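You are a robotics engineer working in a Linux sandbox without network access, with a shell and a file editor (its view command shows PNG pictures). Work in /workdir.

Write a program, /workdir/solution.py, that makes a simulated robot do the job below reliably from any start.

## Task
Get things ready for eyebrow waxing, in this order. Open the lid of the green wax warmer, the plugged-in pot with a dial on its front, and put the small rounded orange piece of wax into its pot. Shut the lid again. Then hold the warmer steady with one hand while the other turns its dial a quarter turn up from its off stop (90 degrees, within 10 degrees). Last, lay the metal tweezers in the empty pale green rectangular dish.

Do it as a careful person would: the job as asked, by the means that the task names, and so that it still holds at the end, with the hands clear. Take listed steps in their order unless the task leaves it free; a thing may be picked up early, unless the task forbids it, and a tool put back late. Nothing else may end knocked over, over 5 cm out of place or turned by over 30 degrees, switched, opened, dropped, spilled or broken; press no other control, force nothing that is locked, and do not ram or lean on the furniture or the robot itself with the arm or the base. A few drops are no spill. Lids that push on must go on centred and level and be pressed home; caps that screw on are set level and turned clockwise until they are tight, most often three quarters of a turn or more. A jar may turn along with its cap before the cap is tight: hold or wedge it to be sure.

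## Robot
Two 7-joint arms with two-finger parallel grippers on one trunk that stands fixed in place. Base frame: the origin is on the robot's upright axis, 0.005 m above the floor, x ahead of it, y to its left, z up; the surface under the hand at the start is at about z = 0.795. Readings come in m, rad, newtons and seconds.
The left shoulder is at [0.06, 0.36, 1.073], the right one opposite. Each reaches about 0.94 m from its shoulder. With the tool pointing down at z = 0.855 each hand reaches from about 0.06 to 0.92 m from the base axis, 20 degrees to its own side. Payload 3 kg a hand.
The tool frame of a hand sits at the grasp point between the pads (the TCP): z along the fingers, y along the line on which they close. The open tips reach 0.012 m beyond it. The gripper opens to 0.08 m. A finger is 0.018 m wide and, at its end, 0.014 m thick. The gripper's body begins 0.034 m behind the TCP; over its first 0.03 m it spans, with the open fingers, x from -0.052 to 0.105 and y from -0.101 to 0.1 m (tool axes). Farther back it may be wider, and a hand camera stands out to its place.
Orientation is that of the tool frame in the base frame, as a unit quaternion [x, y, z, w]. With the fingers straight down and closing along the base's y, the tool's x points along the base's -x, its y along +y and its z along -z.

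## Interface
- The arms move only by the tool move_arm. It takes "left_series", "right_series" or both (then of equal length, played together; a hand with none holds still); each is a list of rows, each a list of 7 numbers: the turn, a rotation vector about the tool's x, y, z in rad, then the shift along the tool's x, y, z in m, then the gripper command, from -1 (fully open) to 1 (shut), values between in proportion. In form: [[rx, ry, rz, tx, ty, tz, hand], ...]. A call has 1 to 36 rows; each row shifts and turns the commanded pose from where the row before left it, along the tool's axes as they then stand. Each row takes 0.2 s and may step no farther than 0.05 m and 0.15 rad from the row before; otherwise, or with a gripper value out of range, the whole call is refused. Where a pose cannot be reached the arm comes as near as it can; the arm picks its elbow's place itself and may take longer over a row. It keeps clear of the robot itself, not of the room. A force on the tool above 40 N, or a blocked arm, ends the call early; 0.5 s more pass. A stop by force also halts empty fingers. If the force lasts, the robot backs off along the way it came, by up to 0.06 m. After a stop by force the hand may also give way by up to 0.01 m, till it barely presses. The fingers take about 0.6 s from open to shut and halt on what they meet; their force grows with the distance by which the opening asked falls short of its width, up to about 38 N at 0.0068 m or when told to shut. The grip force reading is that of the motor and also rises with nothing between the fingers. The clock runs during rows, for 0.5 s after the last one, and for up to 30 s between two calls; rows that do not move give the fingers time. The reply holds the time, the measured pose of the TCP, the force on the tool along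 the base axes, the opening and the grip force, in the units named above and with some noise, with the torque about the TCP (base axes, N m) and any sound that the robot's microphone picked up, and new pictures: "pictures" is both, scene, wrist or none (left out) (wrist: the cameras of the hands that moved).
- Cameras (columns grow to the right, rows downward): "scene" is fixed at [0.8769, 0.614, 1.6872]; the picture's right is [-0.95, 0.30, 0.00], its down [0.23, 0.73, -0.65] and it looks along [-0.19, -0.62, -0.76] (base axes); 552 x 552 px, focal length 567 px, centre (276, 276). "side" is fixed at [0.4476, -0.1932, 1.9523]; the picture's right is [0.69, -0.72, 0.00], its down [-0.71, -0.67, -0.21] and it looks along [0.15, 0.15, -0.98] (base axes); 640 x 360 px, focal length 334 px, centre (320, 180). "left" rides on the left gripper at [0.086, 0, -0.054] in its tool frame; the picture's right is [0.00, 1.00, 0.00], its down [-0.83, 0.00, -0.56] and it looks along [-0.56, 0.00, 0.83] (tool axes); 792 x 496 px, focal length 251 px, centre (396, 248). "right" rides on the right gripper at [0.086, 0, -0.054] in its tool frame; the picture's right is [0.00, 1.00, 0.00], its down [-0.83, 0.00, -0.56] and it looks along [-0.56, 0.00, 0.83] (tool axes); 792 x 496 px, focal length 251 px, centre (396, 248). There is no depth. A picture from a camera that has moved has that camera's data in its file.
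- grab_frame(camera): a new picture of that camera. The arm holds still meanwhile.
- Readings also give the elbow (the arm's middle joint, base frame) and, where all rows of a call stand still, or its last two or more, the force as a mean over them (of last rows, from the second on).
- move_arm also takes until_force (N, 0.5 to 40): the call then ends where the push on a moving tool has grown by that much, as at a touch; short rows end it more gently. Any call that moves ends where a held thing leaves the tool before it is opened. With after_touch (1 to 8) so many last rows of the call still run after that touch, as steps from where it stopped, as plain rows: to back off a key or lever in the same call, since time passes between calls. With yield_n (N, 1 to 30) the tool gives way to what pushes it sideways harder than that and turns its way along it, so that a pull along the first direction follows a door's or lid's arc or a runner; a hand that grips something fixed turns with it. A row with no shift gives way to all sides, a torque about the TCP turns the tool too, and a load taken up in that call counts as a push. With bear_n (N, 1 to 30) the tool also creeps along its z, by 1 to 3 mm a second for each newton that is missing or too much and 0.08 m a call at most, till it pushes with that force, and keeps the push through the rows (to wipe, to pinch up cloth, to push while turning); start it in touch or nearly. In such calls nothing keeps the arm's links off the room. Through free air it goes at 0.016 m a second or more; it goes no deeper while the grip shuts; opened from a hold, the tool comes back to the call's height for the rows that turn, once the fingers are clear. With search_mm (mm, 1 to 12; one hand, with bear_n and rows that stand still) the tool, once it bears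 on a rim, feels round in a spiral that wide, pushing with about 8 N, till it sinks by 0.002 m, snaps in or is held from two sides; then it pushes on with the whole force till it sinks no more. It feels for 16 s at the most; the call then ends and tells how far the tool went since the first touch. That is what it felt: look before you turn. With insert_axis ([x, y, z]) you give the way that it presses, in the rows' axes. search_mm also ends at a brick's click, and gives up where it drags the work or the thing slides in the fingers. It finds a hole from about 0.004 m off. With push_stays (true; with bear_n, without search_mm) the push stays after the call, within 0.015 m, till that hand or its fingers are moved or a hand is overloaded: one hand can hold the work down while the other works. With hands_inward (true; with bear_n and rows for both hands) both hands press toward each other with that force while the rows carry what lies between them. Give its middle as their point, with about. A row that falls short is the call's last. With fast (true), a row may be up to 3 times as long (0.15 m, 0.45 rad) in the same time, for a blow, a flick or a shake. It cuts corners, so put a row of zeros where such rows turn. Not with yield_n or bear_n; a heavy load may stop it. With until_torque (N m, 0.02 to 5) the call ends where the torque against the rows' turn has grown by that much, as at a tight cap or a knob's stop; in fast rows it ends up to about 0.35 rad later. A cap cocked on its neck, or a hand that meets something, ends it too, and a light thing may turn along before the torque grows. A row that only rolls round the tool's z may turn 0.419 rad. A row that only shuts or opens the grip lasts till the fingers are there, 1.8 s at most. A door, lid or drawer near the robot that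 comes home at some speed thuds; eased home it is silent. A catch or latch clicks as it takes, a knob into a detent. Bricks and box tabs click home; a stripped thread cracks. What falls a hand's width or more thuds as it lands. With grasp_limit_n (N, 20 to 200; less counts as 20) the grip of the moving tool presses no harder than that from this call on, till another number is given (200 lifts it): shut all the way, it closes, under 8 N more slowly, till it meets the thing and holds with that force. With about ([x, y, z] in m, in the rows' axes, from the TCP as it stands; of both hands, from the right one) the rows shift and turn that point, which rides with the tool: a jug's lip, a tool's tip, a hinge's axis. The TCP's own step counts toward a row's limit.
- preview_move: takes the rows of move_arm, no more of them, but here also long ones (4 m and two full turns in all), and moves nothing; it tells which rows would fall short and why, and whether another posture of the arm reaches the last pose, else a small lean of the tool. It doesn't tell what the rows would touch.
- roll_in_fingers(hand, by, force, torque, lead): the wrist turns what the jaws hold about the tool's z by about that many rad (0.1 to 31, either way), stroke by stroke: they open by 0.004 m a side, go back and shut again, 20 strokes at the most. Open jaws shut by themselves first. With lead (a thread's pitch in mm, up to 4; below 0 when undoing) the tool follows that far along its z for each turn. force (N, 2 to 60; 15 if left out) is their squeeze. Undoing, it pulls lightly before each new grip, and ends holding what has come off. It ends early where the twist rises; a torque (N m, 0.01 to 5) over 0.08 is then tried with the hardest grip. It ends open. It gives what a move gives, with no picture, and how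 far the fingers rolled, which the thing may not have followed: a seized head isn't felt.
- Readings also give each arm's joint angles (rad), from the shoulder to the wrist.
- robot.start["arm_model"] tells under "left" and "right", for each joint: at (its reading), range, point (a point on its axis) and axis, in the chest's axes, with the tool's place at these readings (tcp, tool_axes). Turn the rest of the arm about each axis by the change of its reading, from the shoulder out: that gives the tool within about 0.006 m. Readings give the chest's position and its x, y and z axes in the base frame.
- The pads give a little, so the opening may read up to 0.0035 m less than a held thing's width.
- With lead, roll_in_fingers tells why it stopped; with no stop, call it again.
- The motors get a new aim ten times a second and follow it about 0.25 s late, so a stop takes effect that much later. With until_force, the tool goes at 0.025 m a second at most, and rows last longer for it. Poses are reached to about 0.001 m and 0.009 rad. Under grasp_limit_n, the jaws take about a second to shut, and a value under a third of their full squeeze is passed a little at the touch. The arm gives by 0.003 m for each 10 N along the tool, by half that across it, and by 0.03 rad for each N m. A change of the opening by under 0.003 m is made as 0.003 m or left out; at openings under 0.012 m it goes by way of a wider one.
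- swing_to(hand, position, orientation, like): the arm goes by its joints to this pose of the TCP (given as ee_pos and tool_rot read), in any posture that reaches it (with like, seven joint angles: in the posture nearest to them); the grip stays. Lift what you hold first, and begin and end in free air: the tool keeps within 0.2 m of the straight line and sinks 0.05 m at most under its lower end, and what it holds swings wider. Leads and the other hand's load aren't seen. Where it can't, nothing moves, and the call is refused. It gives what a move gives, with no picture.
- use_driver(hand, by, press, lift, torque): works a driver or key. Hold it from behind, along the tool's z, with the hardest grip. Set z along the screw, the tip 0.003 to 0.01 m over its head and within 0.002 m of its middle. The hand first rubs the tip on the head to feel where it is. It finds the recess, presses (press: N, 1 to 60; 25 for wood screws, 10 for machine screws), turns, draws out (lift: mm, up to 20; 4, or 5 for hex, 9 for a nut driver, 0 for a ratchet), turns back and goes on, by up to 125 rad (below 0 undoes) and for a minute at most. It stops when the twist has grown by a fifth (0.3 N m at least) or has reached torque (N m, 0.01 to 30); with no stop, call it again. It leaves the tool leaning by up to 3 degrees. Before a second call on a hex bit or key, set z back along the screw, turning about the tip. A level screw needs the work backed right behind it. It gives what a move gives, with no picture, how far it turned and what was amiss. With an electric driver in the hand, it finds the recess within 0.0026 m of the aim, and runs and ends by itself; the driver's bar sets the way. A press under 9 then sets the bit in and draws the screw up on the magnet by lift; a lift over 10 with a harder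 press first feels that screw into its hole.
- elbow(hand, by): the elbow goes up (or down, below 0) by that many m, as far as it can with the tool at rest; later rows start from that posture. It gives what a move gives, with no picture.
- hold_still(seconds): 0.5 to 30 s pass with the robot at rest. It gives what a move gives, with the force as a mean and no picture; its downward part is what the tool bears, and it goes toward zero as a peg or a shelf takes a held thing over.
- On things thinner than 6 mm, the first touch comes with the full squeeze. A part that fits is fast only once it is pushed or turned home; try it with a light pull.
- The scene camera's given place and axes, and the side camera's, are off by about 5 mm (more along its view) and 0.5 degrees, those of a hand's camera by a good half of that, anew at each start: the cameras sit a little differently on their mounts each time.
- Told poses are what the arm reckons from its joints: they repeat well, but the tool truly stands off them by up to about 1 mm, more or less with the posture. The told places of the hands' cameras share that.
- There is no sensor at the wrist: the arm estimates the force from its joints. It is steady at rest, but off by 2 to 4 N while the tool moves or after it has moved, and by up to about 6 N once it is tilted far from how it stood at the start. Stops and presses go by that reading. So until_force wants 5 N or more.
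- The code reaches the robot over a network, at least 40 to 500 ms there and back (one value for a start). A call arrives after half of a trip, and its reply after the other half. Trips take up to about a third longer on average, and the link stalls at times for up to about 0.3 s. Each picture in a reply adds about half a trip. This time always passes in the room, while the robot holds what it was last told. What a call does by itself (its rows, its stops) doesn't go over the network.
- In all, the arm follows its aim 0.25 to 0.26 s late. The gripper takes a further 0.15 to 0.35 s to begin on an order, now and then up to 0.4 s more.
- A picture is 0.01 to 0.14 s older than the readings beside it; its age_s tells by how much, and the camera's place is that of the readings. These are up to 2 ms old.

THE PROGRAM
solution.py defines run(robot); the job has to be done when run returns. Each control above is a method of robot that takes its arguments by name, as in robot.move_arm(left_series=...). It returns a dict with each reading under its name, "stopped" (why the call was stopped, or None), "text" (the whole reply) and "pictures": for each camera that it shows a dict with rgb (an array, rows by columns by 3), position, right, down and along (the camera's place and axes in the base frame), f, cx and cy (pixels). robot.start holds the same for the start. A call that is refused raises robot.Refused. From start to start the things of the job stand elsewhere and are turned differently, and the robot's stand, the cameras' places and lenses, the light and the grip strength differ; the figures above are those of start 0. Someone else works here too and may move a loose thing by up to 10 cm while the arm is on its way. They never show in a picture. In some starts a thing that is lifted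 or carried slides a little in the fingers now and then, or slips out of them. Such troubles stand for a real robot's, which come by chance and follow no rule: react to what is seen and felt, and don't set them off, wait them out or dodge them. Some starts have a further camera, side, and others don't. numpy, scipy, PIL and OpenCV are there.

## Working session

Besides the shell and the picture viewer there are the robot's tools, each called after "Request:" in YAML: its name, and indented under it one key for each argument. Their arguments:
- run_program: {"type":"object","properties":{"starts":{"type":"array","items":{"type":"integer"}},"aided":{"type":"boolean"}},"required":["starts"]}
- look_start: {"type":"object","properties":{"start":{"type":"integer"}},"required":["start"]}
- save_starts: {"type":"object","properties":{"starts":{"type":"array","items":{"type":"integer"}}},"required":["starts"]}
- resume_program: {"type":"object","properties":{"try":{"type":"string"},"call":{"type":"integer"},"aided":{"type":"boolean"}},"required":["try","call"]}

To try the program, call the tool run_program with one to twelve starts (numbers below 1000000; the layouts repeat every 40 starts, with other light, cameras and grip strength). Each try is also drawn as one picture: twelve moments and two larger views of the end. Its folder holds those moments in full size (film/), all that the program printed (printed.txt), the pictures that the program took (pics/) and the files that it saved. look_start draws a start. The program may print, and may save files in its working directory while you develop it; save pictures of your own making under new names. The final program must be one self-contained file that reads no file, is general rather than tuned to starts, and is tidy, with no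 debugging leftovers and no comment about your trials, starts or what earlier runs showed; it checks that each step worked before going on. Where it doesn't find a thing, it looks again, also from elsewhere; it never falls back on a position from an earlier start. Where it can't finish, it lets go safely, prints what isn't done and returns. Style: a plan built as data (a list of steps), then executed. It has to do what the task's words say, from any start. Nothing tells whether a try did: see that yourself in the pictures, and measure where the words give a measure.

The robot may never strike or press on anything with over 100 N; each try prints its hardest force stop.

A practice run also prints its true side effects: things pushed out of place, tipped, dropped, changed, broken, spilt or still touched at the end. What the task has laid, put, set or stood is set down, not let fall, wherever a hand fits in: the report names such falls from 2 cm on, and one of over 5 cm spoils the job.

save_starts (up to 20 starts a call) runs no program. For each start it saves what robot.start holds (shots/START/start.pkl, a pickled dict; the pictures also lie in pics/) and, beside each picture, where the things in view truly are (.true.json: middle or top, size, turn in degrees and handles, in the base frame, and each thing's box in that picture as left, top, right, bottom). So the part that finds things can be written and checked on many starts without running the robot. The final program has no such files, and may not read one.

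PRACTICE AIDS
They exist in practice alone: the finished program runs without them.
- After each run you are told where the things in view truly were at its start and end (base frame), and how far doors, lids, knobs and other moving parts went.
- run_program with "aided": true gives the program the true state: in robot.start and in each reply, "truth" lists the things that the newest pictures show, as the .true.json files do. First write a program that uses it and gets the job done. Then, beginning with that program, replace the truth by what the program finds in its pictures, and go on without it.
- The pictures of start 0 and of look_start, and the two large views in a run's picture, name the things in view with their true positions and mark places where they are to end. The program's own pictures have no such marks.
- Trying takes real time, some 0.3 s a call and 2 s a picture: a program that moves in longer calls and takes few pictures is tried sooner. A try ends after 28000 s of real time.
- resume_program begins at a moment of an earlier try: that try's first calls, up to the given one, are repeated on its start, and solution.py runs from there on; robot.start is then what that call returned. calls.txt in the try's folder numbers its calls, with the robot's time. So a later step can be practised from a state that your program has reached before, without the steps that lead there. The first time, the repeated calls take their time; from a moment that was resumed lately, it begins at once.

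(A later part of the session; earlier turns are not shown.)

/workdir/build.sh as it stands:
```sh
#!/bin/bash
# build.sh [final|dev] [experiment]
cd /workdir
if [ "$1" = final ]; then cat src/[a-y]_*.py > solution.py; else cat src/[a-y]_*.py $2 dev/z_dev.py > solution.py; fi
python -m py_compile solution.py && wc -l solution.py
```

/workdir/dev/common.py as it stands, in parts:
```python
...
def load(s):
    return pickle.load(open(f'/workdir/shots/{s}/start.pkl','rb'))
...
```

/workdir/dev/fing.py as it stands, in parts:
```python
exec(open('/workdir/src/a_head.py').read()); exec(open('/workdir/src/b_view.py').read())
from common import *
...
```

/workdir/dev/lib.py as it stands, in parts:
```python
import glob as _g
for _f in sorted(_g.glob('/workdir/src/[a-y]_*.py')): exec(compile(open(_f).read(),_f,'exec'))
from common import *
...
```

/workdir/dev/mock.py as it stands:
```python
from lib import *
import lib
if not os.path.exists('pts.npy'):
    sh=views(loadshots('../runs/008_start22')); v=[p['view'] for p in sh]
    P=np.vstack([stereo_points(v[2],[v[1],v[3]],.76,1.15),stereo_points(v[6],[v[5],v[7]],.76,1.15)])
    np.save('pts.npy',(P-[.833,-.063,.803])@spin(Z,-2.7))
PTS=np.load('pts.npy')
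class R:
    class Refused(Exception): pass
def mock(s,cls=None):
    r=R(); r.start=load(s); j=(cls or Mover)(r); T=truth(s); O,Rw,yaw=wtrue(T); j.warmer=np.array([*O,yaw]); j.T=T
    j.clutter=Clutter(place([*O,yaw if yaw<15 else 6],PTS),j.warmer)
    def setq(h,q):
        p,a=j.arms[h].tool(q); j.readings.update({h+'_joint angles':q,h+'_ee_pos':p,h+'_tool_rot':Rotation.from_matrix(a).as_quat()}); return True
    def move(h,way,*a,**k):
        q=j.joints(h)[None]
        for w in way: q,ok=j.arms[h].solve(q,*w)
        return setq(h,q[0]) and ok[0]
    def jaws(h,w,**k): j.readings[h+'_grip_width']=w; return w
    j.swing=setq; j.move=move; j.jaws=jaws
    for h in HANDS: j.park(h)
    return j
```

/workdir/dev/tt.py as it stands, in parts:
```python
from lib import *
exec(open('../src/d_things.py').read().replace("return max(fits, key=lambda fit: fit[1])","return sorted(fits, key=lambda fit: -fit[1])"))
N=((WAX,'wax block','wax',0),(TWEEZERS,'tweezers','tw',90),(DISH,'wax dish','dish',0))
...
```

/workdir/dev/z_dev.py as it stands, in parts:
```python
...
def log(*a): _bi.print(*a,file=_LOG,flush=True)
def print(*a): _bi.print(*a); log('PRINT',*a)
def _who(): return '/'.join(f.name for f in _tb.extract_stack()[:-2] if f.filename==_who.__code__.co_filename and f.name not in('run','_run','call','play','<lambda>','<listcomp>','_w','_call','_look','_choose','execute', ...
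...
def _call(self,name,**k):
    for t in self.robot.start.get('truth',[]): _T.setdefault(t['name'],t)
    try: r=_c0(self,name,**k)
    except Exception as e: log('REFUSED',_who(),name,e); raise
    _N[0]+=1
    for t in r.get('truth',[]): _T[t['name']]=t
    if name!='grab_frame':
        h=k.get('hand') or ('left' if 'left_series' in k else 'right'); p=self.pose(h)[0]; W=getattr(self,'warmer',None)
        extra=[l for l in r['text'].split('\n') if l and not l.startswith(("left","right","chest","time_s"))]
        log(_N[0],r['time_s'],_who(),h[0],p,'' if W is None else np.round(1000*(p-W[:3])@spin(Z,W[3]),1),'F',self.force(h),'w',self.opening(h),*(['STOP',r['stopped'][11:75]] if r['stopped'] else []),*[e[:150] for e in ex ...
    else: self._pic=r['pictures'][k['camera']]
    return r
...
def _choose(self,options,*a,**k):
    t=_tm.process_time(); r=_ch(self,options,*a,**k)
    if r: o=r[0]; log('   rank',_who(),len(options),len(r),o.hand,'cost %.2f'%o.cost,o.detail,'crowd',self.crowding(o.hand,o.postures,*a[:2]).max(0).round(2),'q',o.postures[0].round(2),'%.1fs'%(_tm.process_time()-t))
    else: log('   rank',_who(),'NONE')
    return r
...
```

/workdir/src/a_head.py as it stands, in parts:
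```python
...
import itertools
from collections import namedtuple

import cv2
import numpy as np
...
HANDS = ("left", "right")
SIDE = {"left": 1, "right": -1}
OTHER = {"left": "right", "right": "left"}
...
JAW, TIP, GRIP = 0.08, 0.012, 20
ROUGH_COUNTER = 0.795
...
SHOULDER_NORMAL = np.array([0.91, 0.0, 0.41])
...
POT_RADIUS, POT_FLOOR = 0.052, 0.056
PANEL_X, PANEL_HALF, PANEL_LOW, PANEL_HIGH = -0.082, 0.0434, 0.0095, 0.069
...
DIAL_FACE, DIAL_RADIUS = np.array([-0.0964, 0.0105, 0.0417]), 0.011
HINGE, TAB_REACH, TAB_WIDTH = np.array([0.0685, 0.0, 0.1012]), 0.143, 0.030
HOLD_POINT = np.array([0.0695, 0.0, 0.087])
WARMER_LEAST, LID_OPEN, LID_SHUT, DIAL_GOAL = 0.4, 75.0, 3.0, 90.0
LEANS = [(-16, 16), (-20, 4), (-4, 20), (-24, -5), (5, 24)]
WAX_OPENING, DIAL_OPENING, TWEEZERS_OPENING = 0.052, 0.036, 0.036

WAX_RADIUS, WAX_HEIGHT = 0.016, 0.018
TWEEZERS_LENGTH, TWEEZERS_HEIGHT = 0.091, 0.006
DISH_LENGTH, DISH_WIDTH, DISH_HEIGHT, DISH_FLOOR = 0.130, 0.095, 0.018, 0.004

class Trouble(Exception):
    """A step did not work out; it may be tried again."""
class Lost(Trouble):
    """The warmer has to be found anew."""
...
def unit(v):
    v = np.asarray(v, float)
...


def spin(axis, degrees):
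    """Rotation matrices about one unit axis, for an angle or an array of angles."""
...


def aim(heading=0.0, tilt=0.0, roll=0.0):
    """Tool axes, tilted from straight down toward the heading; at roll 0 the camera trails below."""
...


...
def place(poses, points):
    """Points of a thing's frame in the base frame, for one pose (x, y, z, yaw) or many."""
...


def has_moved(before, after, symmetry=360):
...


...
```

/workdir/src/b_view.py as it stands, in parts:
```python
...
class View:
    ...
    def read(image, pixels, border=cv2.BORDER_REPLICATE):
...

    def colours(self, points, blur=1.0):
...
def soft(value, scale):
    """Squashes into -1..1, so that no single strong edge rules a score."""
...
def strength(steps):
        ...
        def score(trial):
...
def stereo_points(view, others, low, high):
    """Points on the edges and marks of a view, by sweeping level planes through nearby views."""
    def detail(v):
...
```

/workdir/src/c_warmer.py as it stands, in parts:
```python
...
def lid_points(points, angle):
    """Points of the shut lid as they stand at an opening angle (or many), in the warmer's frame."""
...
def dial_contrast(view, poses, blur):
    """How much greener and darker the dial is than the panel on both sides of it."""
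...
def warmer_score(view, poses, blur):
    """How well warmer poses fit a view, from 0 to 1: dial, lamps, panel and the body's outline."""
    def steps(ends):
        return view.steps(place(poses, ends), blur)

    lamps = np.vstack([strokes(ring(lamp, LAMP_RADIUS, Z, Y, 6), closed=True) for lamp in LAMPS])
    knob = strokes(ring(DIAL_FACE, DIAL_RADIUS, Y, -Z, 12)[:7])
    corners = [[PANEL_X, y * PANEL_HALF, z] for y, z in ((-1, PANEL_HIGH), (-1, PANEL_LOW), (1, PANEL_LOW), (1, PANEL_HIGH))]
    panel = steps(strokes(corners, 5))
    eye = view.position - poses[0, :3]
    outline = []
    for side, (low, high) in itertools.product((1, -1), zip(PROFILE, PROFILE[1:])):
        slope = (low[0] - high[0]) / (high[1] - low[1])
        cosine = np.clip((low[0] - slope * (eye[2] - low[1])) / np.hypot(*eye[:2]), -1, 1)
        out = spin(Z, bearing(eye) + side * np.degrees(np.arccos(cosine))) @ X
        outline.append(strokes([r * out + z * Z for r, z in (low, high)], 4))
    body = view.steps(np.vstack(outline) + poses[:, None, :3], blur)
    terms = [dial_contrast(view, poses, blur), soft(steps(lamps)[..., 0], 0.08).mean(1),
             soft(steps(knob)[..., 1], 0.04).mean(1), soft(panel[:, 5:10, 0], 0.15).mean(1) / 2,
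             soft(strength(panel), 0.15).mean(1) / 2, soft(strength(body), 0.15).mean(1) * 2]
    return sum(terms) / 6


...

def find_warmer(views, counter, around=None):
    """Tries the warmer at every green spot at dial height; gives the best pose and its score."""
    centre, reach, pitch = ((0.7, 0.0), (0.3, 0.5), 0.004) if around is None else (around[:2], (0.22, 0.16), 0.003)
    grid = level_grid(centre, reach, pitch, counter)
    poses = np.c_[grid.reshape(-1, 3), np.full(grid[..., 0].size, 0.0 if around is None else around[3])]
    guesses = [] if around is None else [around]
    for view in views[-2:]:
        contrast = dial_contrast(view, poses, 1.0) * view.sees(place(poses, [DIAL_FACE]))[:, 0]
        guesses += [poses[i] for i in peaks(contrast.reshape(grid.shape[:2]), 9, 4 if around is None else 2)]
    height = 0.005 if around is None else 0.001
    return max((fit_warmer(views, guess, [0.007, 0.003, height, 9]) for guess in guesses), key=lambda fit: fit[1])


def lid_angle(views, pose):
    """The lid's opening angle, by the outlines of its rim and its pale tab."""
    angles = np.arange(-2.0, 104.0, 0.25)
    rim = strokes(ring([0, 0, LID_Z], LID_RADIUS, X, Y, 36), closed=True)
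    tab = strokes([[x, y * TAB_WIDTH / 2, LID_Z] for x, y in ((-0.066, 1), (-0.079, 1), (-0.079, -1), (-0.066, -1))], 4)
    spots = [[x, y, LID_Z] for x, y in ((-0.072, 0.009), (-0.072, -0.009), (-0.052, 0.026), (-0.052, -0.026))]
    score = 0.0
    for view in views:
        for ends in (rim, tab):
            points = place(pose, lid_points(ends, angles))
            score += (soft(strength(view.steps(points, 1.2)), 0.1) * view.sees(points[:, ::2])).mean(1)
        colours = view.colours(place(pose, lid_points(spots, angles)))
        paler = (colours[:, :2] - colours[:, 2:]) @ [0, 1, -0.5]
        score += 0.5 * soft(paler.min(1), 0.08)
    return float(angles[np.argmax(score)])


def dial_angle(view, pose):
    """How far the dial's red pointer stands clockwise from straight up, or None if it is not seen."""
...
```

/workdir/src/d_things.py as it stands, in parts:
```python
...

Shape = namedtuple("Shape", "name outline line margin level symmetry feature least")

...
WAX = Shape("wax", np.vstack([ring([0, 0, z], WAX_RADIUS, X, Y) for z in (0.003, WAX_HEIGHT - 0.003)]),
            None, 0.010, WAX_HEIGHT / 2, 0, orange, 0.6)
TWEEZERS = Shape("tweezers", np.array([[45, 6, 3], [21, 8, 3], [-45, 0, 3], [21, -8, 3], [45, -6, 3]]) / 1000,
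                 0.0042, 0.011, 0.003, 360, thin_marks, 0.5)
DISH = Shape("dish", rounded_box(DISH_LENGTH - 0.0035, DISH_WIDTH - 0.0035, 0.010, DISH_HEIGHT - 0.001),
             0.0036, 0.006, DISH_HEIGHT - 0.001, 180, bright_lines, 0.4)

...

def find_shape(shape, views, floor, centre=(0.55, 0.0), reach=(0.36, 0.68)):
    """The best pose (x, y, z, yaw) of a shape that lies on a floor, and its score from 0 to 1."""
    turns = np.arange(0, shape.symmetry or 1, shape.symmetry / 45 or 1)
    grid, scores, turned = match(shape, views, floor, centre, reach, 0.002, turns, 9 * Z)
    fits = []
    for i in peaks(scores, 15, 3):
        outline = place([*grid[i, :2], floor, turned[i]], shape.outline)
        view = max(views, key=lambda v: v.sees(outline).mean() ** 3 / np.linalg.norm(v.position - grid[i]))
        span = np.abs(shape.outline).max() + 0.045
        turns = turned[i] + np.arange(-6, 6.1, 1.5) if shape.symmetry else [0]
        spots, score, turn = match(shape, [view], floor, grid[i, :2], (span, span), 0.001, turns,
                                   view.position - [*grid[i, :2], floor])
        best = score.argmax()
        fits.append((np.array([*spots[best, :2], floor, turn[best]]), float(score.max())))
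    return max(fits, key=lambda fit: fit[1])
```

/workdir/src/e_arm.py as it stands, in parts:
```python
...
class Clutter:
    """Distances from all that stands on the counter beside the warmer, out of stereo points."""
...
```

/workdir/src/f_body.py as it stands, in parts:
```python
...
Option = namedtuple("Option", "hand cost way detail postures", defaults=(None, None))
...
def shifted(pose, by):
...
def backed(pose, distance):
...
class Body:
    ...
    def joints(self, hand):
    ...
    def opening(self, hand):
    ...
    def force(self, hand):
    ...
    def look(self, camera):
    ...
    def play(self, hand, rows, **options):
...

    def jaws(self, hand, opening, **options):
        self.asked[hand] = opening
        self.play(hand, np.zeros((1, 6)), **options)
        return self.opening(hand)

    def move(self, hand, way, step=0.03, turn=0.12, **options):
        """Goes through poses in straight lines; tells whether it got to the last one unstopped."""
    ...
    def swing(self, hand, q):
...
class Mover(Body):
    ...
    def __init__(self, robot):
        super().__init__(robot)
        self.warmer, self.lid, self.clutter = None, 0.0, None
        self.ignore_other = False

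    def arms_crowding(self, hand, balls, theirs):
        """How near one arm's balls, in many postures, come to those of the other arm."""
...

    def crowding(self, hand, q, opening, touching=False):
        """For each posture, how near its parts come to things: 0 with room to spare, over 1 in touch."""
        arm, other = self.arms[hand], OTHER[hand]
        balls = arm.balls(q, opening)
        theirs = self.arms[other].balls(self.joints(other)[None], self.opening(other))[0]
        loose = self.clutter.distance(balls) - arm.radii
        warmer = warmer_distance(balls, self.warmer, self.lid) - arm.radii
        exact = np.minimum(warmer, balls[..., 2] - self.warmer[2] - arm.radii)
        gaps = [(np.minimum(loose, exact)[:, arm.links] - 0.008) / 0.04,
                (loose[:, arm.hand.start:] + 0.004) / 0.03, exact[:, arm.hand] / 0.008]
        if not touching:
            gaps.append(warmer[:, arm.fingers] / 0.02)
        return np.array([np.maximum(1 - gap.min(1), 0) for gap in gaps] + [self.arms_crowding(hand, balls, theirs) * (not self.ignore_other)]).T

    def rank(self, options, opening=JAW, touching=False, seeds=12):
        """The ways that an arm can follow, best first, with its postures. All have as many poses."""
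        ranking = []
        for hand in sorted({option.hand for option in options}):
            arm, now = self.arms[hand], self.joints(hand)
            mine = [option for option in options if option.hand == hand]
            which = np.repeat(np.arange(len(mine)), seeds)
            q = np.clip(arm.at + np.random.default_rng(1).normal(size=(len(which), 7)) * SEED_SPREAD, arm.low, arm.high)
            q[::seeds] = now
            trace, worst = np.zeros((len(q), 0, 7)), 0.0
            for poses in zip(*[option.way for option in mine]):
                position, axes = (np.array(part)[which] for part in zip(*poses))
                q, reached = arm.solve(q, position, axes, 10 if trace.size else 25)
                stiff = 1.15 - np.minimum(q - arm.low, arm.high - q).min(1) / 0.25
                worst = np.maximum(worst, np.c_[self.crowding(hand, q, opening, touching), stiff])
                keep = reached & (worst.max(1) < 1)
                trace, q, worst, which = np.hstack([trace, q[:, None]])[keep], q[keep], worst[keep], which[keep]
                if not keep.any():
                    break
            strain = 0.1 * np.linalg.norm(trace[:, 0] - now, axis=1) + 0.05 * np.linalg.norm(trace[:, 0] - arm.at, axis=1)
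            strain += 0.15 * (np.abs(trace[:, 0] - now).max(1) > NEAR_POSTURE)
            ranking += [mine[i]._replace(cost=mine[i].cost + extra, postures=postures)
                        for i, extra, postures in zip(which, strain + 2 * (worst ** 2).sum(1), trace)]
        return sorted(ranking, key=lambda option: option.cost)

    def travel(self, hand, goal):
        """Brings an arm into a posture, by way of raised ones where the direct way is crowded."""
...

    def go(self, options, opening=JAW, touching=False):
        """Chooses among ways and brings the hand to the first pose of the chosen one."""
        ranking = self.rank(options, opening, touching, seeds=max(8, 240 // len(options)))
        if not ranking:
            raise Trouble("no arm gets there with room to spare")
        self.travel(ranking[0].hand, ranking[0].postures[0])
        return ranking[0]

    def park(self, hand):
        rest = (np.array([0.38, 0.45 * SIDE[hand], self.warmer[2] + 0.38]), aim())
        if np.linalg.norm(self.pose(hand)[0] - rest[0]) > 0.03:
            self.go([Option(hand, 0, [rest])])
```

View /workdir/dev/m.jpg

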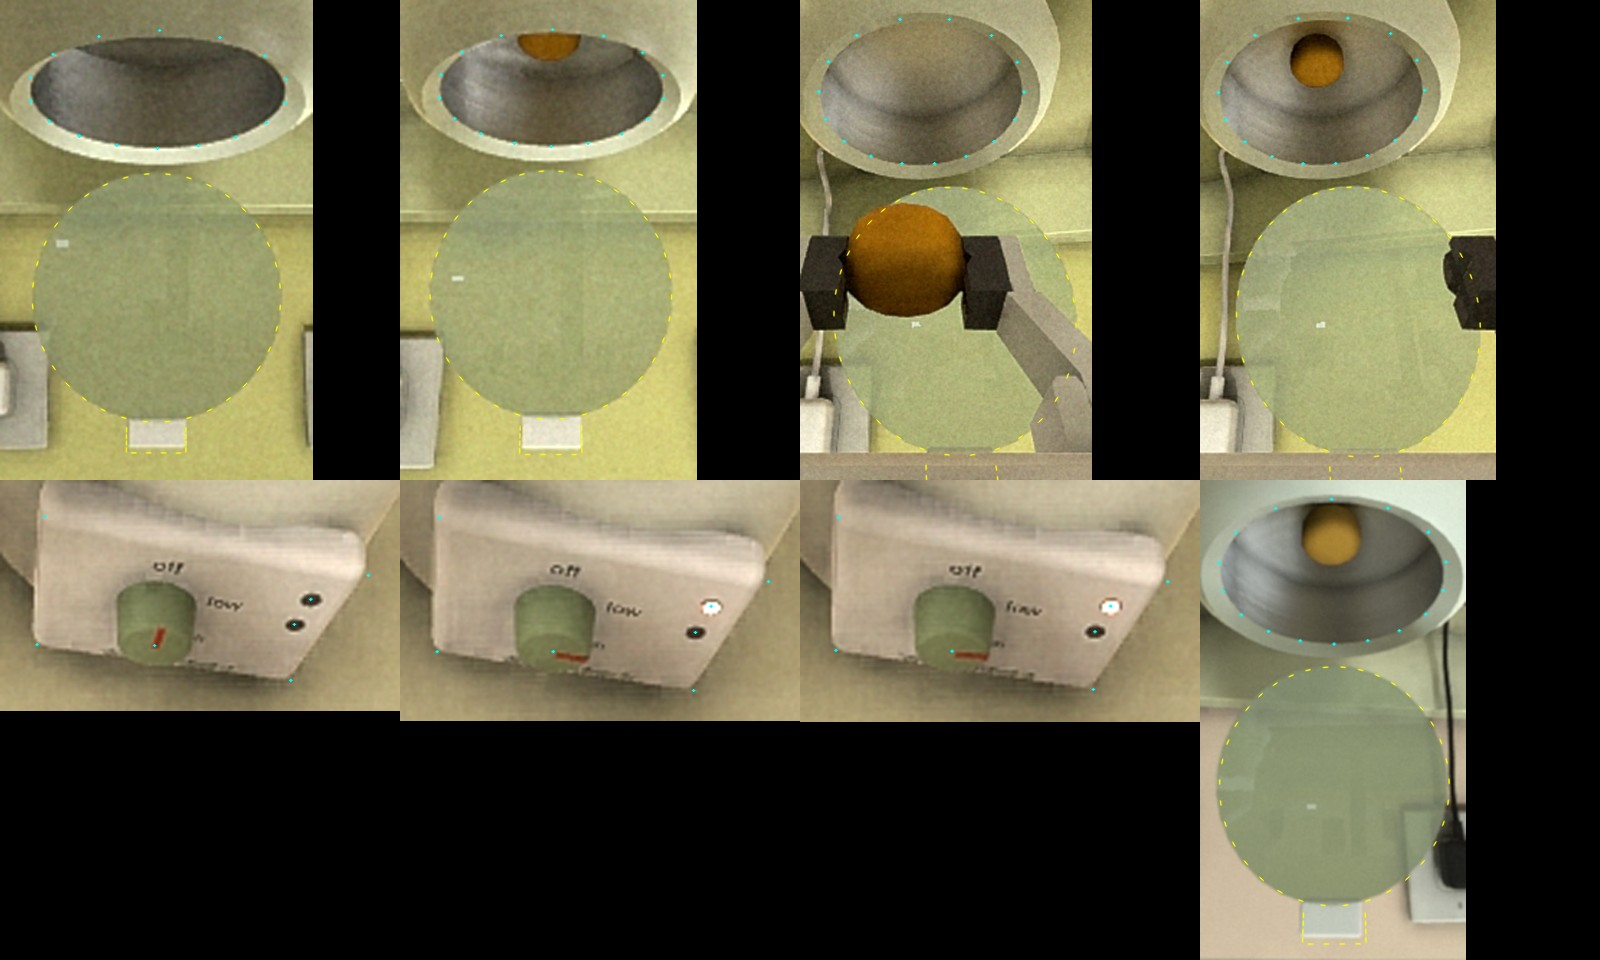

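```bash
cd /workdir && cat > src/g_job.py <<'EOF'

# ---------------------------------------------------------------- the job

Load = namedtuple("Load", "hand shape source")


def tip_drop(tilt):
    """How far the lowest edge of the fingertips lies under the TCP."""
    return TIP * np.cos(np.radians(tilt)) + 0.009 * abs(np.sin(np.radians(tilt)))


class Job(Mover):
    """The steps. Each one looks before it acts and raises Trouble unless it sees that it worked."""

    def __init__(self, robot):
        super().__init__(robot)
        self.load, self.level_known, self.mistaken = None, False, []
        self.survey_shifts, self.lookouts = itertools.cycle((0.0, 0.09, -0.04)), []

    def at(self, point, axes):
        """A tool pose, given in the warmer's frame."""
        return place(self.warmer, point), spin(Z, self.warmer[3]) @ axes

    # ------------------------------------------------------------ looking

    def survey(self):
        """Finds the warmer and maps what stands around it."""
        aside, views = next(self.survey_shifts), {hand: [] for hand in HANDS}
        for hand in HANDS:
            stations = [(np.array([x, (y + aside) * SIDE[hand], ROUGH_COUNTER + z]), aim(0, 15)) for x, y, z in STATIONS]
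            if self.clutter:
                self.park(OTHER[hand])
                self.go([Option(hand, 0, stations)])
            for station in stations:
                self.move(hand, [station], step=0.045)
                views[hand].append(self.look(hand))
        nearest = [views[hand][i] for i in (2, 1) for hand in HANDS]
        pose, quality = find_warmer(nearest, ROUGH_COUNTER)
        if quality < WARMER_LEAST:
            raise Trouble("the wax warmer is not to be seen")
        self.warmer, self.lid, self.level_known = pose, lid_angle(nearest, pose), False
        points = [stereo_points(seen[1], seen[::2], pose[2] - 0.04, pose[2] + 0.35) for seen in views.values()]
        self.clutter = Clutter(np.vstack(points), pose)

    def see_warmer(self, hand):
        """Measures the warmer's pose from where the hand is; gives the view."""
        view = self.look(hand)
        pose, quality = find_warmer([view], self.warmer[2], self.warmer, self.level_known)
        if quality < WARMER_LEAST:
            raise Lost("the wax warmer is no longer where it was")
        self.warmer = pose
        return view

    def near_warmer(self, options, opening=JAW, touching=False):
        """Goes to the start of a way at the warmer, following it if it has been moved; gives the view."""
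        for _ in range(4):
            before = self.warmer
            view = self.see_warmer(self.go(options(), opening, touching).hand)
            if not has_moved(before, self.warmer):
                return view
        raise Lost("the wax warmer does not stay in its place")

    def read_lid(self, hand):
        """Measures the lid from half to the side, where its angle shows best."""
        self.jaws(hand, JAW)
        view = self.near_warmer(lambda: [
            Option(hand, abs(28 - aside) / 10, [self.at(turn @ [-0.13, 0, 0.21], turn @ aim(0, 32 + max(self.lid, 0) / 8))])
            for aside in (28, 18, 8) for turn in [spin(Z, -aside * SIDE[hand])]])
        self.lid = lid_angle([view], self.warmer)
        return self.lid

    def read_dial(self):
        """Measures the dial from low in front of it."""
        def options(hands):
            return [Option(hand, 20 * z, [self.at([-0.115, 0.01, z], aim(0, tilt))])
                    for hand in hands for z in (0.13, 0.15, 0.17) for tilt in (40, 52)]

        hand = self.prefer(options(HANDS))
        self.jaws(hand, JAW)
        angle = dial_angle(self.near_warmer(lambda: options([hand])), self.warmer)
        if angle is None:
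            raise Trouble("the dial's pointer is not to be seen")
        return angle

    def search(self, *shapes):
        """Finds loose things on the counter, looking from other places until they show."""
        found = {shape.name: (None, 0.0) for shape in shapes}
        for x, y, z in LOOKOUTS:
            views = []
            for hand in sorted(HANDS, key=lambda hand: -self.pose(hand)[0][0]):
                self.jaws(hand, JAW)
                self.go([Option(hand, 0, [(np.array([x, y * SIDE[hand], self.warmer[2] + z]), aim())])])
                views.append(self.look(hand))
            for shape in shapes:
                fit = find_shape(shape, views, self.warmer[2], doubted=[spot for name, spot in self.mistaken if name == shape.name])
                found[shape.name] = max(found[shape.name], fit, key=lambda fit: fit[1])
            if all(found[shape.name][1] > shape.sure for shape in shapes):
                break
        for shape in shapes:
            if found[shape.name][1] < shape.least:
                raise Trouble(f"no {shape.name} to be seen")
        return [found[shape.name][0] for shape in shapes]

    def near_thing(self, shape, pose, options, opening):
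        """Brings a hand over a loose thing, following it if it has been moved; gives the way down."""
        for _ in range(4):
            before, view = pose, self.look(self.go(options(pose, None), opening).hand)
            pose, quality = find_shape(shape, [view], pose[2], pose[:2], (0.18, 0.18))
            if quality < shape.least:
                break
            if not has_moved(before, pose, shape.symmetry):
                return self.go(options(pose, view), opening)
        self.mistaken.append((shape.name, before))
        raise Trouble(f"no {shape.name} at the expected place")

    # ------------------------------------------------------------ taking and setting down

    def lower(self, hand, way, onto=False):
        """Goes down a way, gently at the end; with onto, till the fingertips have felt the ground."""
        self.move(hand, way[:-1], step=0.02)
        self.move(hand, [shifted(way[-1], -0.005 * Z * onto)], step=0.003, until_force=6)
        if onto:
            self.move(hand, [shifted(self.pose(hand), 0.0007 * Z)])
        return np.linalg.norm(self.pose(hand)[0] - way[-1][0])

    def take(self, shape, chosen, opening, onto=False):
        hand, way = chosen.hand, chosen.way
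        self.jaws(hand, opening)
        if self.lower(hand, way, onto) < 0.008:
            self.jaws(hand, 0)
            self.load = Load(hand, shape, chosen)
        self.move(hand, way[1:2], step=0.015)
        self.check_load(shape)

    def check_load(self, shape):
        if not self.carries():
            raise Trouble(f"no {shape.name} in the fingers")

    def carries(self):
        if self.load and self.opening(self.load.hand) < self.load.shape.thinnest:
            self.load = None
        return self.load is not None

    def jaws(self, hand, opening):
        """Leaves alone the fingers that carry something."""
        return self.opening(hand) if self.carries() and self.load.hand == hand else super().jaws(hand, opening)

    def release(self, way, by):
        hand, self.load = self.load.hand, None
        self.jaws(hand, self.opening(hand) + by)
        self.move(hand, way, step=0.015)

    def let_go(self):
        """Sets a carried thing back down where it was taken."""
        if self.carries():
            chosen = self.go([self.load.source._replace(cost=0)], self.opening(self.load.hand))
            self.lower(chosen.hand, chosen.way)
            self.release(chosen.way[:1], 0.016)

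    # ------------------------------------------------------------ lid

    def lid_options(self, goals, hands):
        """Ways to the tab and with it round the hinge. The last pose only keeps some reach to spare."""
        options = []
        for hand, (number, goal), low, high in itertools.product(hands, enumerate(goals), (42, 52), (62, 74, 86)):
            way, opens = [], goal > self.lid
            for share in np.linspace(0, 1, 9):
                angle = self.lid + share * (goal - self.lid)
                # A shrinking arc bears down on the light warmer instead of lifting it.
                reach = TAB_REACH + 0.002 * self.lid / 90 - (0.002 * share ** 2 if opens else 0.0015 * min(1, 4 * share))
                way.append(backed(self.at(lid_points(HINGE - reach * X, angle), aim(0, low + (high - low) * angle / 90)), 0.006))
            cost = 0.3 * number + abs(low - 52) / 100 + abs(high - 74) / 100
            options.append(Option(hand, cost, [backed(way[0], 0.04), *way, shifted(way[-1], 0.005 * X * opens)], (goal, low, high)))
        return options

    def swing_lid(self, hand, goals):
        """Pinches the lid's tab from both sides and leads it to one of some angles."""
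        self.jaws(hand, TAB_OPENING)
        if self.lid < 30:
            self.near_warmer(lambda: self.lid_options(goals, [hand]), TAB_OPENING, True)
            self.level_known = True
        chosen = self.go(self.lid_options(goals, [hand]), TAB_OPENING, True)
        ahead, pinch, *arc, end, _ = chosen.way
        try:
            if not self.move(hand, [ahead, pinch], step=0.005, until_force=8):
                raise Trouble("the fingers met something on their way to the lid's tab")
            if abs(self.jaws(hand, 0) - TAB_WIDTH) > 0.006:
                raise Trouble("the fingers missed the lid's tab")
            self.lid = max(chosen.detail[0], 0)
            if self.move(hand, arc, step=0.01):
                self.move(hand, [end], step=0.004, until_force=12)
        finally:
            self.jaws(hand, TAB_OPENING)
            self.move(hand, [backed(self.pose(hand), 0.04)], step=0.015)

    def open_lid(self):
        hand = self.prefer(self.lid_options(LID_GOALS, HANDS), TAB_OPENING, True)
        if self.read_lid(hand) < LID_OPEN:
            self.swing_lid(hand, LID_GOALS)
            if self.read_lid(hand) < LID_OPEN:
                raise Trouble(f"the lid stands at {self.lid:.0f} degrees")

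    def shut_lid(self):
        self.read_lid(max(HANDS, key=lambda hand: self.pose(hand)[0][0]))
        hand = self.prefer(self.lid_options([LID_HOME], HANDS), TAB_OPENING, True)
        self.swing_lid(hand, [LID_HOME])
        if self.read_lid(hand) > LID_SHUT:
            raise Trouble(f"the lid stands at {self.lid:.0f} degrees")

    # ------------------------------------------------------------ wax

    def pot_options(self, hands):
        options = []
        for hand, heading, tilt, z in itertools.product(hands, (0, 12, 24), (14, 22, 30, 38), (0.078, 0.082, 0.086, 0.09)):
            turn = spin(Z, -heading * SIDE[hand])
            for height in (0.15, 0.2):
                points = turn @ [-0.11, 0, height], [-0.008, 0, z + 0.055], [-0.002, 0, z]
                options.append(Option(hand, 150 * (z - 0.078) + tilt / 100 + 4 * height,
                                      [self.at(point, turn @ aim(0, tilt)) for point in points], (heading, tilt, z)))
        return options

    @staticmethod
    def wax_options(hand, pose, view):
        """Grips from above; with a view, those count less whose fingers would not land on bare counter."""
        options = []
        for heading in range(-180, 180, 30):
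            spots = place([*pose[:3], heading], [[x, y, 0.005] for x in (-0.009, 0, 0.009) for y in (-0.04, -0.033, 0.033, 0.04)])
            marks = strength(view.colours(spots) - view.colours(spots, 5.0)).mean() if view else 0
            for tilt in (0, 12, 22, -15, -30):
                grip = (pose[:3] + (0.005 + tip_drop(tilt)) * Z, aim(heading, tilt))
                grip = shifted(grip, -0.005 * grip[1][:, 2] * [1, 1, 0])
                options.append(Option(hand, abs(tilt - 10) / 60 + abs(heading) / 600 + 8 * max(marks - 0.06, 0),
                                      [shifted(grip, z * Z) for z in (0.11, 0.06, 0.03, 0)], (heading, tilt)))
        return options

    def wax_in_pot(self, hand):
        self.jaws(hand, JAW)
        view = self.near_warmer(lambda: [Option(hand, tilt / 100, [self.at([-0.04, 0, 0.2], aim(-heading * SIDE[hand], tilt))])
                                         for heading in (0, 12, 24) for tilt in (14, 22, 30)])
        pose, quality = find_shape(WAX, [view], self.warmer[2] + POT_FLOOR, self.warmer[:2], (0.06, 0.06))
        return quality > 0.5 and np.linalg.norm(pose[:2] - self.warmer[:2]) < POT_RADIUS

    def load_wax(self):
        if not self.carries():
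            if self.lid < LID_OPEN:
                self.open_lid()
            try:
                pose, = self.search(WAX)
            except Trouble:
                if self.wax_in_pot(self.prefer(self.pot_options(HANDS), 2 * WAX_RADIUS, True)):
                    return
                raise
            able = [hand for hand in HANDS if self.rank(self.wax_options(hand, pose, None), WAX_OPENING, alone=True)]
            hand = self.prefer(self.pot_options(able), 2 * WAX_RADIUS, True)
            self.take(WAX, self.near_thing(WAX, pose, partial(self.wax_options, hand), WAX_OPENING), WAX_OPENING)
        hand = self.load.hand
        self.near_warmer(lambda: self.pot_options([hand]), 2 * WAX_RADIUS, True)
        way = self.go(self.pot_options([hand]), 2 * WAX_RADIUS, True).way
        self.check_load(WAX)
        if self.lower(hand, way) > 0.015:
            self.move(hand, way[1:2])
            raise Trouble("the hand met something on its way into the pot")
        self.release(way[1:2], 0.008)
        if not self.wax_in_pot(hand):
            raise Trouble("the wax is not to be seen in the pot")

    # ------------------------------------------------------------ dial

    def dial_pose(self, tilt, lean):
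        """The grip on the dial, camera up, leaning clockwise about the dial's axis."""
        turn, reach = spin(X, lean), PANEL_X - 0.0025 - tip_drop(90 - tilt)
        return self.at(DIAL_FACE * [0, 1, 1] + turn @ [reach, 0, 0.001], turn @ aim(0, tilt, 180))

    def dial_options(self, hand):
        """The low dial leaves the wide hand room only for short strokes between two leans."""
        options = []
        for tilt, (low, high) in itertools.product((38, 45, 52, 60), LEANS):
            middle = self.dial_pose(tilt, (low + high) / 2)
            way = [shifted(middle, spin(Z, self.warmer[3]) @ [-0.12, 0, 0.075]), backed(middle, 0.035),
                   self.dial_pose(tilt, low), self.dial_pose(tilt, high)]
            options.append(Option(hand, 12 / (high - low), way, (tilt, low, high)))
        return options

    def hold_options(self, hand):
        """Ways to set both pads down on the warmer's shoulder, on the hand's own side."""
        options = []
        for around, heading, tilt, flip in itertools.product(range(50, 141, 10), range(-90, 21, 15), range(6, 55, 8), (1, -1)):
            turn = spin(Z, around * SIDE[hand])
            along, normal = aim(heading * SIDE[hand], tilt)[:, 2], turn @ SHOULDER_NORMAL
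            if along @ normal < -0.3:
                across = flip * unit(np.cross(along, normal))
                axes = np.c_[np.cross(across, along), across, along]
                touch = self.at(turn @ HOLD_POINT - axes @ [-0.009 * flip, 0, TIP], axes)
                options.append(Option(hand, 0, [touch, shifted(touch, 0.045 * Z)], (around, heading, tilt, flip)))
        return options

    def share_out(self):
        """The way of the holding hand that leaves the most room for the other at the dial."""
        best = (np.inf, None)
        for hand in HANDS:
            holds = self.rank(self.hold_options(hand), HOLD_OPENING, True, seeds=4)
            turns = {turn.detail: turn for turn in self.rank(self.dial_options(OTHER[hand]), DIAL_OPENING, True)[::-1]}
            if not holds:
                continue
            balls = self.arms[hand].balls(np.array([hold.postures[0] for hold in holds]), HOLD_OPENING)
            for turn in turns.values():
                theirs = self.arms[turn.hand].balls(turn.postures[1:], DIAL_OPENING)
                crowding = np.max([self.arms_crowding(hand, balls, centres) for centres in theirs], 0)
                cost = turn.cost + np.array([hold.cost for hold in holds]) + np.where(crowding < 1, 4 * crowding ** 2, np.inf)
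                if cost.min() < best[0]:
                    best = (cost.min(), holds[cost.argmin()])
        if best[1] is None:
            raise Trouble("there is no room for both hands at the warmer")
        return best[1]

    def steady(self, hand, touch, above):
        """Comes down on the warmer and keeps pressing."""
        self.move(hand, [above, shifted(touch, -0.012 * Z)], step=0.003, until_force=6)
        self.play(hand, np.zeros((8, 6)), bear_n=HOLD_FORCE, push_stays=True, insert_axis=(-Z @ touch[1]).tolist())
        if abs(self.pose(hand)[0][2] - touch[0][2]) > 0.015:
            raise Trouble("the holding hand missed the warmer")

    def twist_dial(self, hand, by):
        self.jaws(hand, JAW)
        before = self.warmer
        self.near_warmer(lambda: self.dial_options(hand), DIAL_OPENING, True)
        if has_moved(before, self.warmer):
            raise Trouble("the warmer has left the holding hand")
        self.jaws(hand, DIAL_OPENING)
        chosen = self.go(self.dial_options(hand), DIAL_OPENING, True)
        (afar, ahead, *_), (tilt, low, high) = chosen.way, chosen.detail
        count = int(abs(by) / (high - low)) + 1
        stroke = [self.dial_pose(tilt, (low + high) / 2 + share * by / count) for share in np.linspace(-0.5, 0.5, 5)]
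        try:
            self.move(hand, [ahead, backed(stroke[0], 0.025)], step=0.02)
            if not self.move(hand, stroke[:1], step=0.004, until_force=8):
                raise Trouble("the fingers met something on their way to the dial")
            for number in range(count):
                if number:
                    self.jaws(hand, DIAL_OPENING)
                    self.move(hand, stroke[-2::-1])
                if abs(self.jaws(hand, 0) - 2 * DIAL_RADIUS) > 0.006:
                    raise Trouble("the fingers missed the dial")
                self.move(hand, stroke[1:], turn=0.08)
        finally:
            self.jaws(hand, DIAL_OPENING)
            self.move(hand, [backed(self.pose(hand), 0.025), ahead, afar], step=0.02)

    def turn_dial(self):
        missing = DIAL_GOAL - self.read_dial()
        if abs(missing) > DIAL_TOLERANCE:
            self.clear_hands()
            hold = self.share_out()
            self.jaws(hold.hand, HOLD_OPENING)
            self.travel(hold.hand, hold.postures[1])
            try:
                self.steady(hold.hand, *hold.way)
                self.twist_dial(OTHER[hold.hand], missing)
            finally:
                self.move(hold.hand, hold.way[1:], step=0.015)
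            self.park(OTHER[hold.hand])
            missing = DIAL_GOAL - self.read_dial()
        if abs(missing) > DIAL_TOLERANCE:
            raise Trouble(f"the dial stands at {DIAL_GOAL - missing:.0f} degrees")

    # ------------------------------------------------------------ tweezers

    @staticmethod
    def lengthwise_options(hand, height, pose, view=None):
        """Ways straight down onto a long thing, with the fingers closing across it."""
        options = []
        for heading, tilt in itertools.product((0, 180), (0, 15, -15, -30)):
            grip = (pose[:3] + (height + tip_drop(tilt)) * Z, aim(pose[3] + heading, tilt))
            options.append(Option(hand, abs(tilt) / 8, [shifted(grip, z * Z) for z in (0.12, 0.06, 0.024, 0)], (heading, tilt)))
        return options

    def lay_tweezers(self):
        if self.carries():
            dish, = self.search(DISH)
        else:
            dish, pose = self.search(DISH, TWEEZERS)
            hand = self.prefer([Option(hand, a.cost + b.cost, [a.way[-1], a.way[0], b.way[0], b.way[-1]]) for hand in HANDS
                                for a in self.lengthwise_options(hand, 0, pose)
                                for b in self.lengthwise_options(hand, DISH_FLOOR, dish)], TWEEZERS_OPENING)
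            chosen = self.near_thing(TWEEZERS, pose, partial(self.lengthwise_options, hand, 0), TWEEZERS_OPENING)
            self.take(TWEEZERS, chosen, TWEEZERS_OPENING, onto=True)
        hand = self.load.hand
        way = self.near_thing(DISH, dish, partial(self.lengthwise_options, hand, DISH_FLOOR), TWEEZERS_OPENING).way
        self.check_load(TWEEZERS)
        if self.lower(hand, way, onto=True) > 0.012:
            self.move(hand, way[:1])
            raise Trouble("the hand met something on its way into the dish")
        self.release(way[:1], 0.014)
        self.jaws(hand, JAW)
        view = self.look(hand)
        dish, _ = find_shape(DISH, [view], dish[2], way[0][0][:2], (0.12, 0.12))
        pose, quality = find_shape(TWEEZERS, [view], dish[2] + DISH_FLOOR, dish[:2], (0.07, 0.07))
        ends = (place(pose, TWEEZERS.outline) - dish[:3]) @ spin(Z, dish[3])
        if quality < TWEEZERS.least - 0.1 or (np.abs(ends[:, :2]) > [DISH_LENGTH / 2, DISH_WIDTH / 2]).any():
            raise Trouble("the tweezers are not to be seen in the dish")

EOF
cat > src/h_plan.py <<'EOF'

# ---------------------------------------------------------------- the plan

Step = namedtuple("Step", "name action tries")

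PLAN = [
    Step("find the wax warmer", Job.survey, 3),
    Step("open the warmer's lid", Job.open_lid, 4),
    Step("put the wax into the pot", Job.load_wax, 6),
    Step("shut the lid", Job.shut_lid, 4),
    Step("hold the warmer and turn its dial a quarter turn", Job.turn_dial, 4),
    Step("lay the tweezers in the dish", Job.lay_tweezers, 6),
    Step("take the hands away", Job.clear_hands, 2),
]
GIVING_UP = [Step("set down what is held", Job.let_go, 2), PLAN[-1]]


def attempt(job, step):
    """Tries a step until it has worked or its tries are used up."""
    lost = False
    for _ in range(step.tries):
        try:
            if lost:
                job.survey()
                lost = False
            step.action(job)
            return True
        except (Trouble, job.robot.Refused) as trouble:
            print(f"{step.name}: {trouble}")
            lost = lost or isinstance(trouble, Lost)
    return False


def run(robot):
    job = Job(robot)
    for number, step in enumerate(PLAN):
        if not attempt(job, step):
            for last in GIVING_UP if job.clutter else []:
                attempt(job, last)
            print("Not done: " + "; ".join(left.name for left in PLAN[number:]))
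            return
    print("Done.")
EOF
python - <<'EOF'
def sub(p,*prs):
    p='/workdir/src/'+p; s=open(p).read()
    for a,b in zip(prs[::2],prs[1::2]):
        assert a in s,(p,a); s=s.replace(a,b)
    open(p,'w').write(s)
open('/workdir/dev/ed.py','w').write('''def sub(p,*prs):
    p='/workdir/src/'+p; s=open(p).read()
    for a,b in zip(prs[::2],prs[1::2]):
        assert a in s,(p,a); s=s.replace(a,b)
    open(p,'w').write(s)
''')
sub('a_head.py',"from collections import namedtuple\n","from collections import namedtuple\nfrom functools import partial\n",
"0.143, 0.030","0.141, 0.030",
"HOLD_POINT = np.array([0.0695, 0.0, 0.087])","HOLD_POINT, HOLD_FORCE = np.array([0.0695, 0.0, 0.089]), 8",
"WARMER_LEAST, LID_OPEN, LID_SHUT, DIAL_GOAL = 0.4, 75.0, 3.0, 90.0","""WARMER_LEAST = 0.37
LID_GOALS, LID_OPEN, LID_SHUT, LID_HOME = (94, 90, 86, 82, 78), 72.0, 3.0, -1.5
DIAL_GOAL, DIAL_TOLERANCE = 90.0, 5.0
STATIONS = [(0.55, 0.2, 0.485), (0.5, 0.2, 0.455), (0.5, 0.265, 0.455)]
LOOKOUTS = [(0.42, 0.22, 0.34), (0.56, 0.19, 0.28), (0.37, 0.42, 0.28), (0.68, 0.24, 0.36)]""",
"WAX_OPENING, DIAL_OPENING, TWEEZERS_OPENING = 0.052, 0.036, 0.036","TAB_OPENING, WAX_OPENING, HOLD_OPENING, DIAL_OPENING, TWEEZERS_OPENING = 0.048, 0.052, 0.016, 0.036, 0.036",
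"0.095, 0.018, 0.004","0.095, 0.018, 0.0045")
sub('c_warmer.py',"soft(steps(lamps)[..., 0], 0.08).mean(1),","soft(steps(lamps)[..., 0], 0.08).reshape(-1, 2, 6).mean(2),",
"    terms = [dial_contrast(view, poses, blur), soft(steps(lamps)[..., 0], 0.08).reshape(-1, 2, 6).mean(2),","    dark_or_lit = np.abs(soft(steps(lamps)[..., 0], 0.08).reshape(-1, 2, 6).mean(2))\n    terms = [dial_contrast(view, poses, blur), dark_or_lit.mean(1),",
"def find_warmer(views, counter, around=None):","def find_warmer(views, counter, around=None, level_known=False):",
"height = 0.005 if around is None else 0.001","height = 0.005 if around is None else 0.0015 * (not level_known)",
"((-0.066, 1), (-0.079, 1), (-0.079, -1), (-0.066, -1))","((-0.065, 1), (-0.0775, 1), (-0.0775, -1), (-0.065, -1))","y * TAB_WIDTH / 2","y * 0.0147","(-0.072, 0.009), (-0.072, -0.009)","(-0.071, 0.009), (-0.071, -0.009)")
sub('d_things.py',"feature least","feature least sure thinnest","orange, 0.6)","orange, 0.7, 0.8, 0.01)","thin_marks, 0.5)","thin_marks, 0.62, 0.72, 0.002)","bright_lines, 0.4)","bright_lines, 0.45, 0.52, None)",
"reach=(0.36, 0.68)):","reach=(0.36, 0.68), doubted=()):",
"        fits.append((np.array([*spots[best, :2], floor, turn[best]]), float(score.max())))","        doubt = 0.1 * sum(np.linalg.norm(spot[:2] - spots[best, :2]) < 0.015 for spot in doubted)\n        fits.append((np.array([*spots[best, :2], floor, turn[best]]), float(score.max() - doubt)))")
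sub('g_job.py',"self.survey_shifts, self.lookouts = itertools.cycle((0.0, 0.09, -0.04)), []","self.survey_shifts = itertools.cycle((0.0, 0.09, -0.04))")
sub('f_body.py',"        self.ignore_other = False\n","","touching=False):\n        \"\"\"For each","touching=False, alone=False):\n        \"\"\"For each","(not self.ignore_other)","(not alone)",
"def rank(self, options, opening=JAW, touching=False, seeds=12):","def rank(self, options, opening=JAW, touching=False, alone=False, seeds=None):",
"        ranking = []\n","        ranking, seeds = [], seeds or max(8, 240 // max(len(options), 6))\n",
"self.crowding(hand, q, opening, touching), stiff","self.crowding(hand, q, opening, touching, alone), stiff",
'''    def go(self, options''','''    def best(self, options, opening, touching, alone=False):
        ranking = self.rank(options, opening, touching, alone)
        if not ranking:
            raise Trouble("no arm gets there with room to spare")
        return ranking[0]

    def prefer(self, options, opening=JAW, touching=False):
        """The hand that suits best; the other one is taken out of its way."""
        hand = self.best(options, opening, touching, alone=True).hand
        self.park(OTHER[hand])
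        return hand

    def go(self, options''',
'''        ranking = self.rank(options, opening, touching, seeds=max(8, 240 // len(options)))
        if not ranking:
            raise Trouble("no arm gets there with room to spare")
        self.travel(ranking[0].hand, ranking[0].postures[0])
        return ranking[0]
''','''        chosen = self.best(options, opening, touching)
        self.travel(chosen.hand, chosen.postures[0])
        return chosen
''',
"            self.go([Option(hand, 0, [rest])])\n","""            self.go([Option(hand, 0, [rest])])

    def clear_hands(self):
        for hand in HANDS:
            self.park(hand)
""",
'''    def jaws(self, hand, opening, **options):
        self.asked[hand] = opening
        self.play(hand, np.zeros((1, 6)), **options)
''','''    def jaws(self, hand, opening):
        if opening != self.asked[hand]:
            self.asked[hand] = min(opening, JAW)
            self.play(hand, np.zeros((1, 6)), grasp_limit_n=GRIP)
''',
"        arm, now = self.arms[hand], self.joints(hand)\n\n        def raised","        arm, now = self.arms[hand], self.joints(hand)\n        if np.abs(goal - now).max() < 0.02:\n            return\n\n        def raised")
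p='/workdir/dev/z_dev.py'; s=open(p).read()
s=s.replace("self.crowding(o.hand,o.postures,*a[:2])","self.crowding(o.hand,o.postures,*a[:3])").replace("'F',self.force(h),","'F',self.force(h),*(['oF',self.force(OTHER[h]),round(1000*(self.pose(OTHER[h])[0][2]-W[2]),1)] if 'twist' in _who() else []),")
open(p,'w').write(s)
EOF
cat > dev/lg.sh <<'EOF'
#!/bin/bash
# lg.sh run pattern
grep -v "travel/" /workdir/runs/$1/log.txt | sed 's/ q \[.*//; s/ \([lr]\) \[[^]]*\]/ \1/; s/  */ /g; s/array//; s/near_warmer.//; s/\(\.[0-9][0-9][0-9]\)[0-9]*/\1/g' | cut -c1-170 | grep -v "rank.*\(park\|read_\|search\)" | grep -E "$2"
EOF
chmod +x dev/lg.sh; ./build.sh dev; cd dev; cat > tp.py <<'EOF'
from mock import *
for s in map(int,sys.argv[1:]):
    j=mock(s,Job); j.lid=j.T['wax warmer lid']['now']; print(s,j.warmer,end=' ')
    def show(n,O,w,t):
        r=j.rank(O,w,t); o=r[:1]
        print('|',n,f"{o[0].hand[0]} {o[0].cost:.1f} {o[0].detail}" if o else 'NONE',end=' '); return r
    r=show('lid',j.lid_options(LID_GOALS,HANDS),.04,True); j.lid=r[0].detail[0] if r else 80
    show('pot',j.pot_options(HANDS),.032,True)
    j.lid=0; t=time.time()
    try:
        h=j.share_out(); print('| hold',h.hand,round(h.cost,1),h.detail,round(time.time()-t),end=' '); j.jaws(h.hand,.016); j.swing(h.hand,h.postures[0]); g=OTHER[h.hand]
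        o=j.go(j.dial_options(g),.036,True); print(o.detail,j.crowding(g,o.postures,.036,True).max(0))
    except Trouble as e: print(e)
EOF
(OMP_NUM_THREADS=1 python tp.py 22 0 1 6 11 3 > o1 & OMP_NUM_THREADS=1 python tp.py 35 33 38 18 32 17 > o2; wait); cat o1 o2
```

```text
1250 solution.py
22 [ 0.83 -0.06  0.8  -2.68] | lid r 0.6 (94, 52, 74) | pot r 1.1 (12, 14, 0.078) | hold left 1.0 (80, -60, 22, -1) 4 (60, -20, 4) [0.28 0.39 0.   0.48]
0 [ 0.88  0.03  0.8  -0.38] | lid l 1.2 (86, 52, 74) | pot l 2.3 (24, 30, 0.082) | hold left 1.3 (80, -30, 22, 1) 3 (45, -4, 20) [0.09 0.8  0.33 0.91]
1 [ 0.88 -0.06  0.8  -4.99] | lid r 0.6 (94, 52, 74) | pot r 1.6 (12, 22, 0.078) | hold right 1.4 (110, -45, 54, -1) 3 (52, -24, -5) [0.   0.   0.   0.91]
6 [ 0.79 -0.13  0.8  -6.11] | lid r 0.8 (94, 42, 62) | pot r 1.1 (0, 14, 0.078) | hold left 0.9 (80, -60, 22, -1) 4 (60, -24, -5) [0.04 0.09 0.35 0.51]
11 [ 0.88 -0.05  0.79  0.76] | lid r 1.3 (86, 52, 62) | pot r 1.6 (12, 22, 0.078) | hold right 1.6 (110, -45, 54, -1) 3 (52, -24, -5) [0.26 0.   0.   0.91]
3 [0.85 0.03 0.81 2.27] | lid l 0.7 (94, 42, 74) | pot l 1.6 (24, 22, 0.078) | hold left 1.8 (70, -45, 22, 1) 3 (45, -24, -5) [0.28 0.   0.   0.69]
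35 [0.88 0.03 0.81 4.17] | lid l 1.4 (86, 52, 62) | pot l 2.3 (24, 30, 0.082) | hold left 1.8 (70, -30, 22, 1) 3 no free way for the arm
33 [ 0.85  0.14  0.8  25.1 ] | lid l 0.8 (94, 42, 74) | pot l 1.1 (24, 14, 0.078) | hold left 0.7 (50, -45, 6, 1) 3 (45, -24, -5) [0.78 0.03 0.   0.17]
38 [ 0.85 -0.12  0.81 -6.92] | lid r 0.8 (94, 52, 62) | pot r 1.1 (12, 14, 0.078) | hold right 3.2 (80, 15, 14, -1) 4 (60, -24, -5) [0.   0.01 0.35 0.46]
18 [0.84 0.08 0.8  5.69] | lid l 0.8 (94, 42, 62) | pot l 1.1 (24, 14, 0.078) | hold left 2.3 (60, -60, 14, 1) 4 (45, -24, -5) [0.15 0.   0.   0.3 ]
32 [ 0.86 -0.11  0.8  -5.74] | lid r 0.8 (94, 42, 62) | pot r 1.2 (0, 14, 0.078) | hold right 3.5 (80, 15, 14, -1) 3 (60, -24, -5) [0.   0.1  0.35 0.46]
17 [ 0.86 -0.05  0.79  0.38] | lid r 0.8 (94, 42, 62) | pot r 1.6 (0, 22, 0.078) | hold left 1.0 (80, -15, 30, 1) 3 (60, -20, 4) [0.31 0.39 0.   0.88]
```

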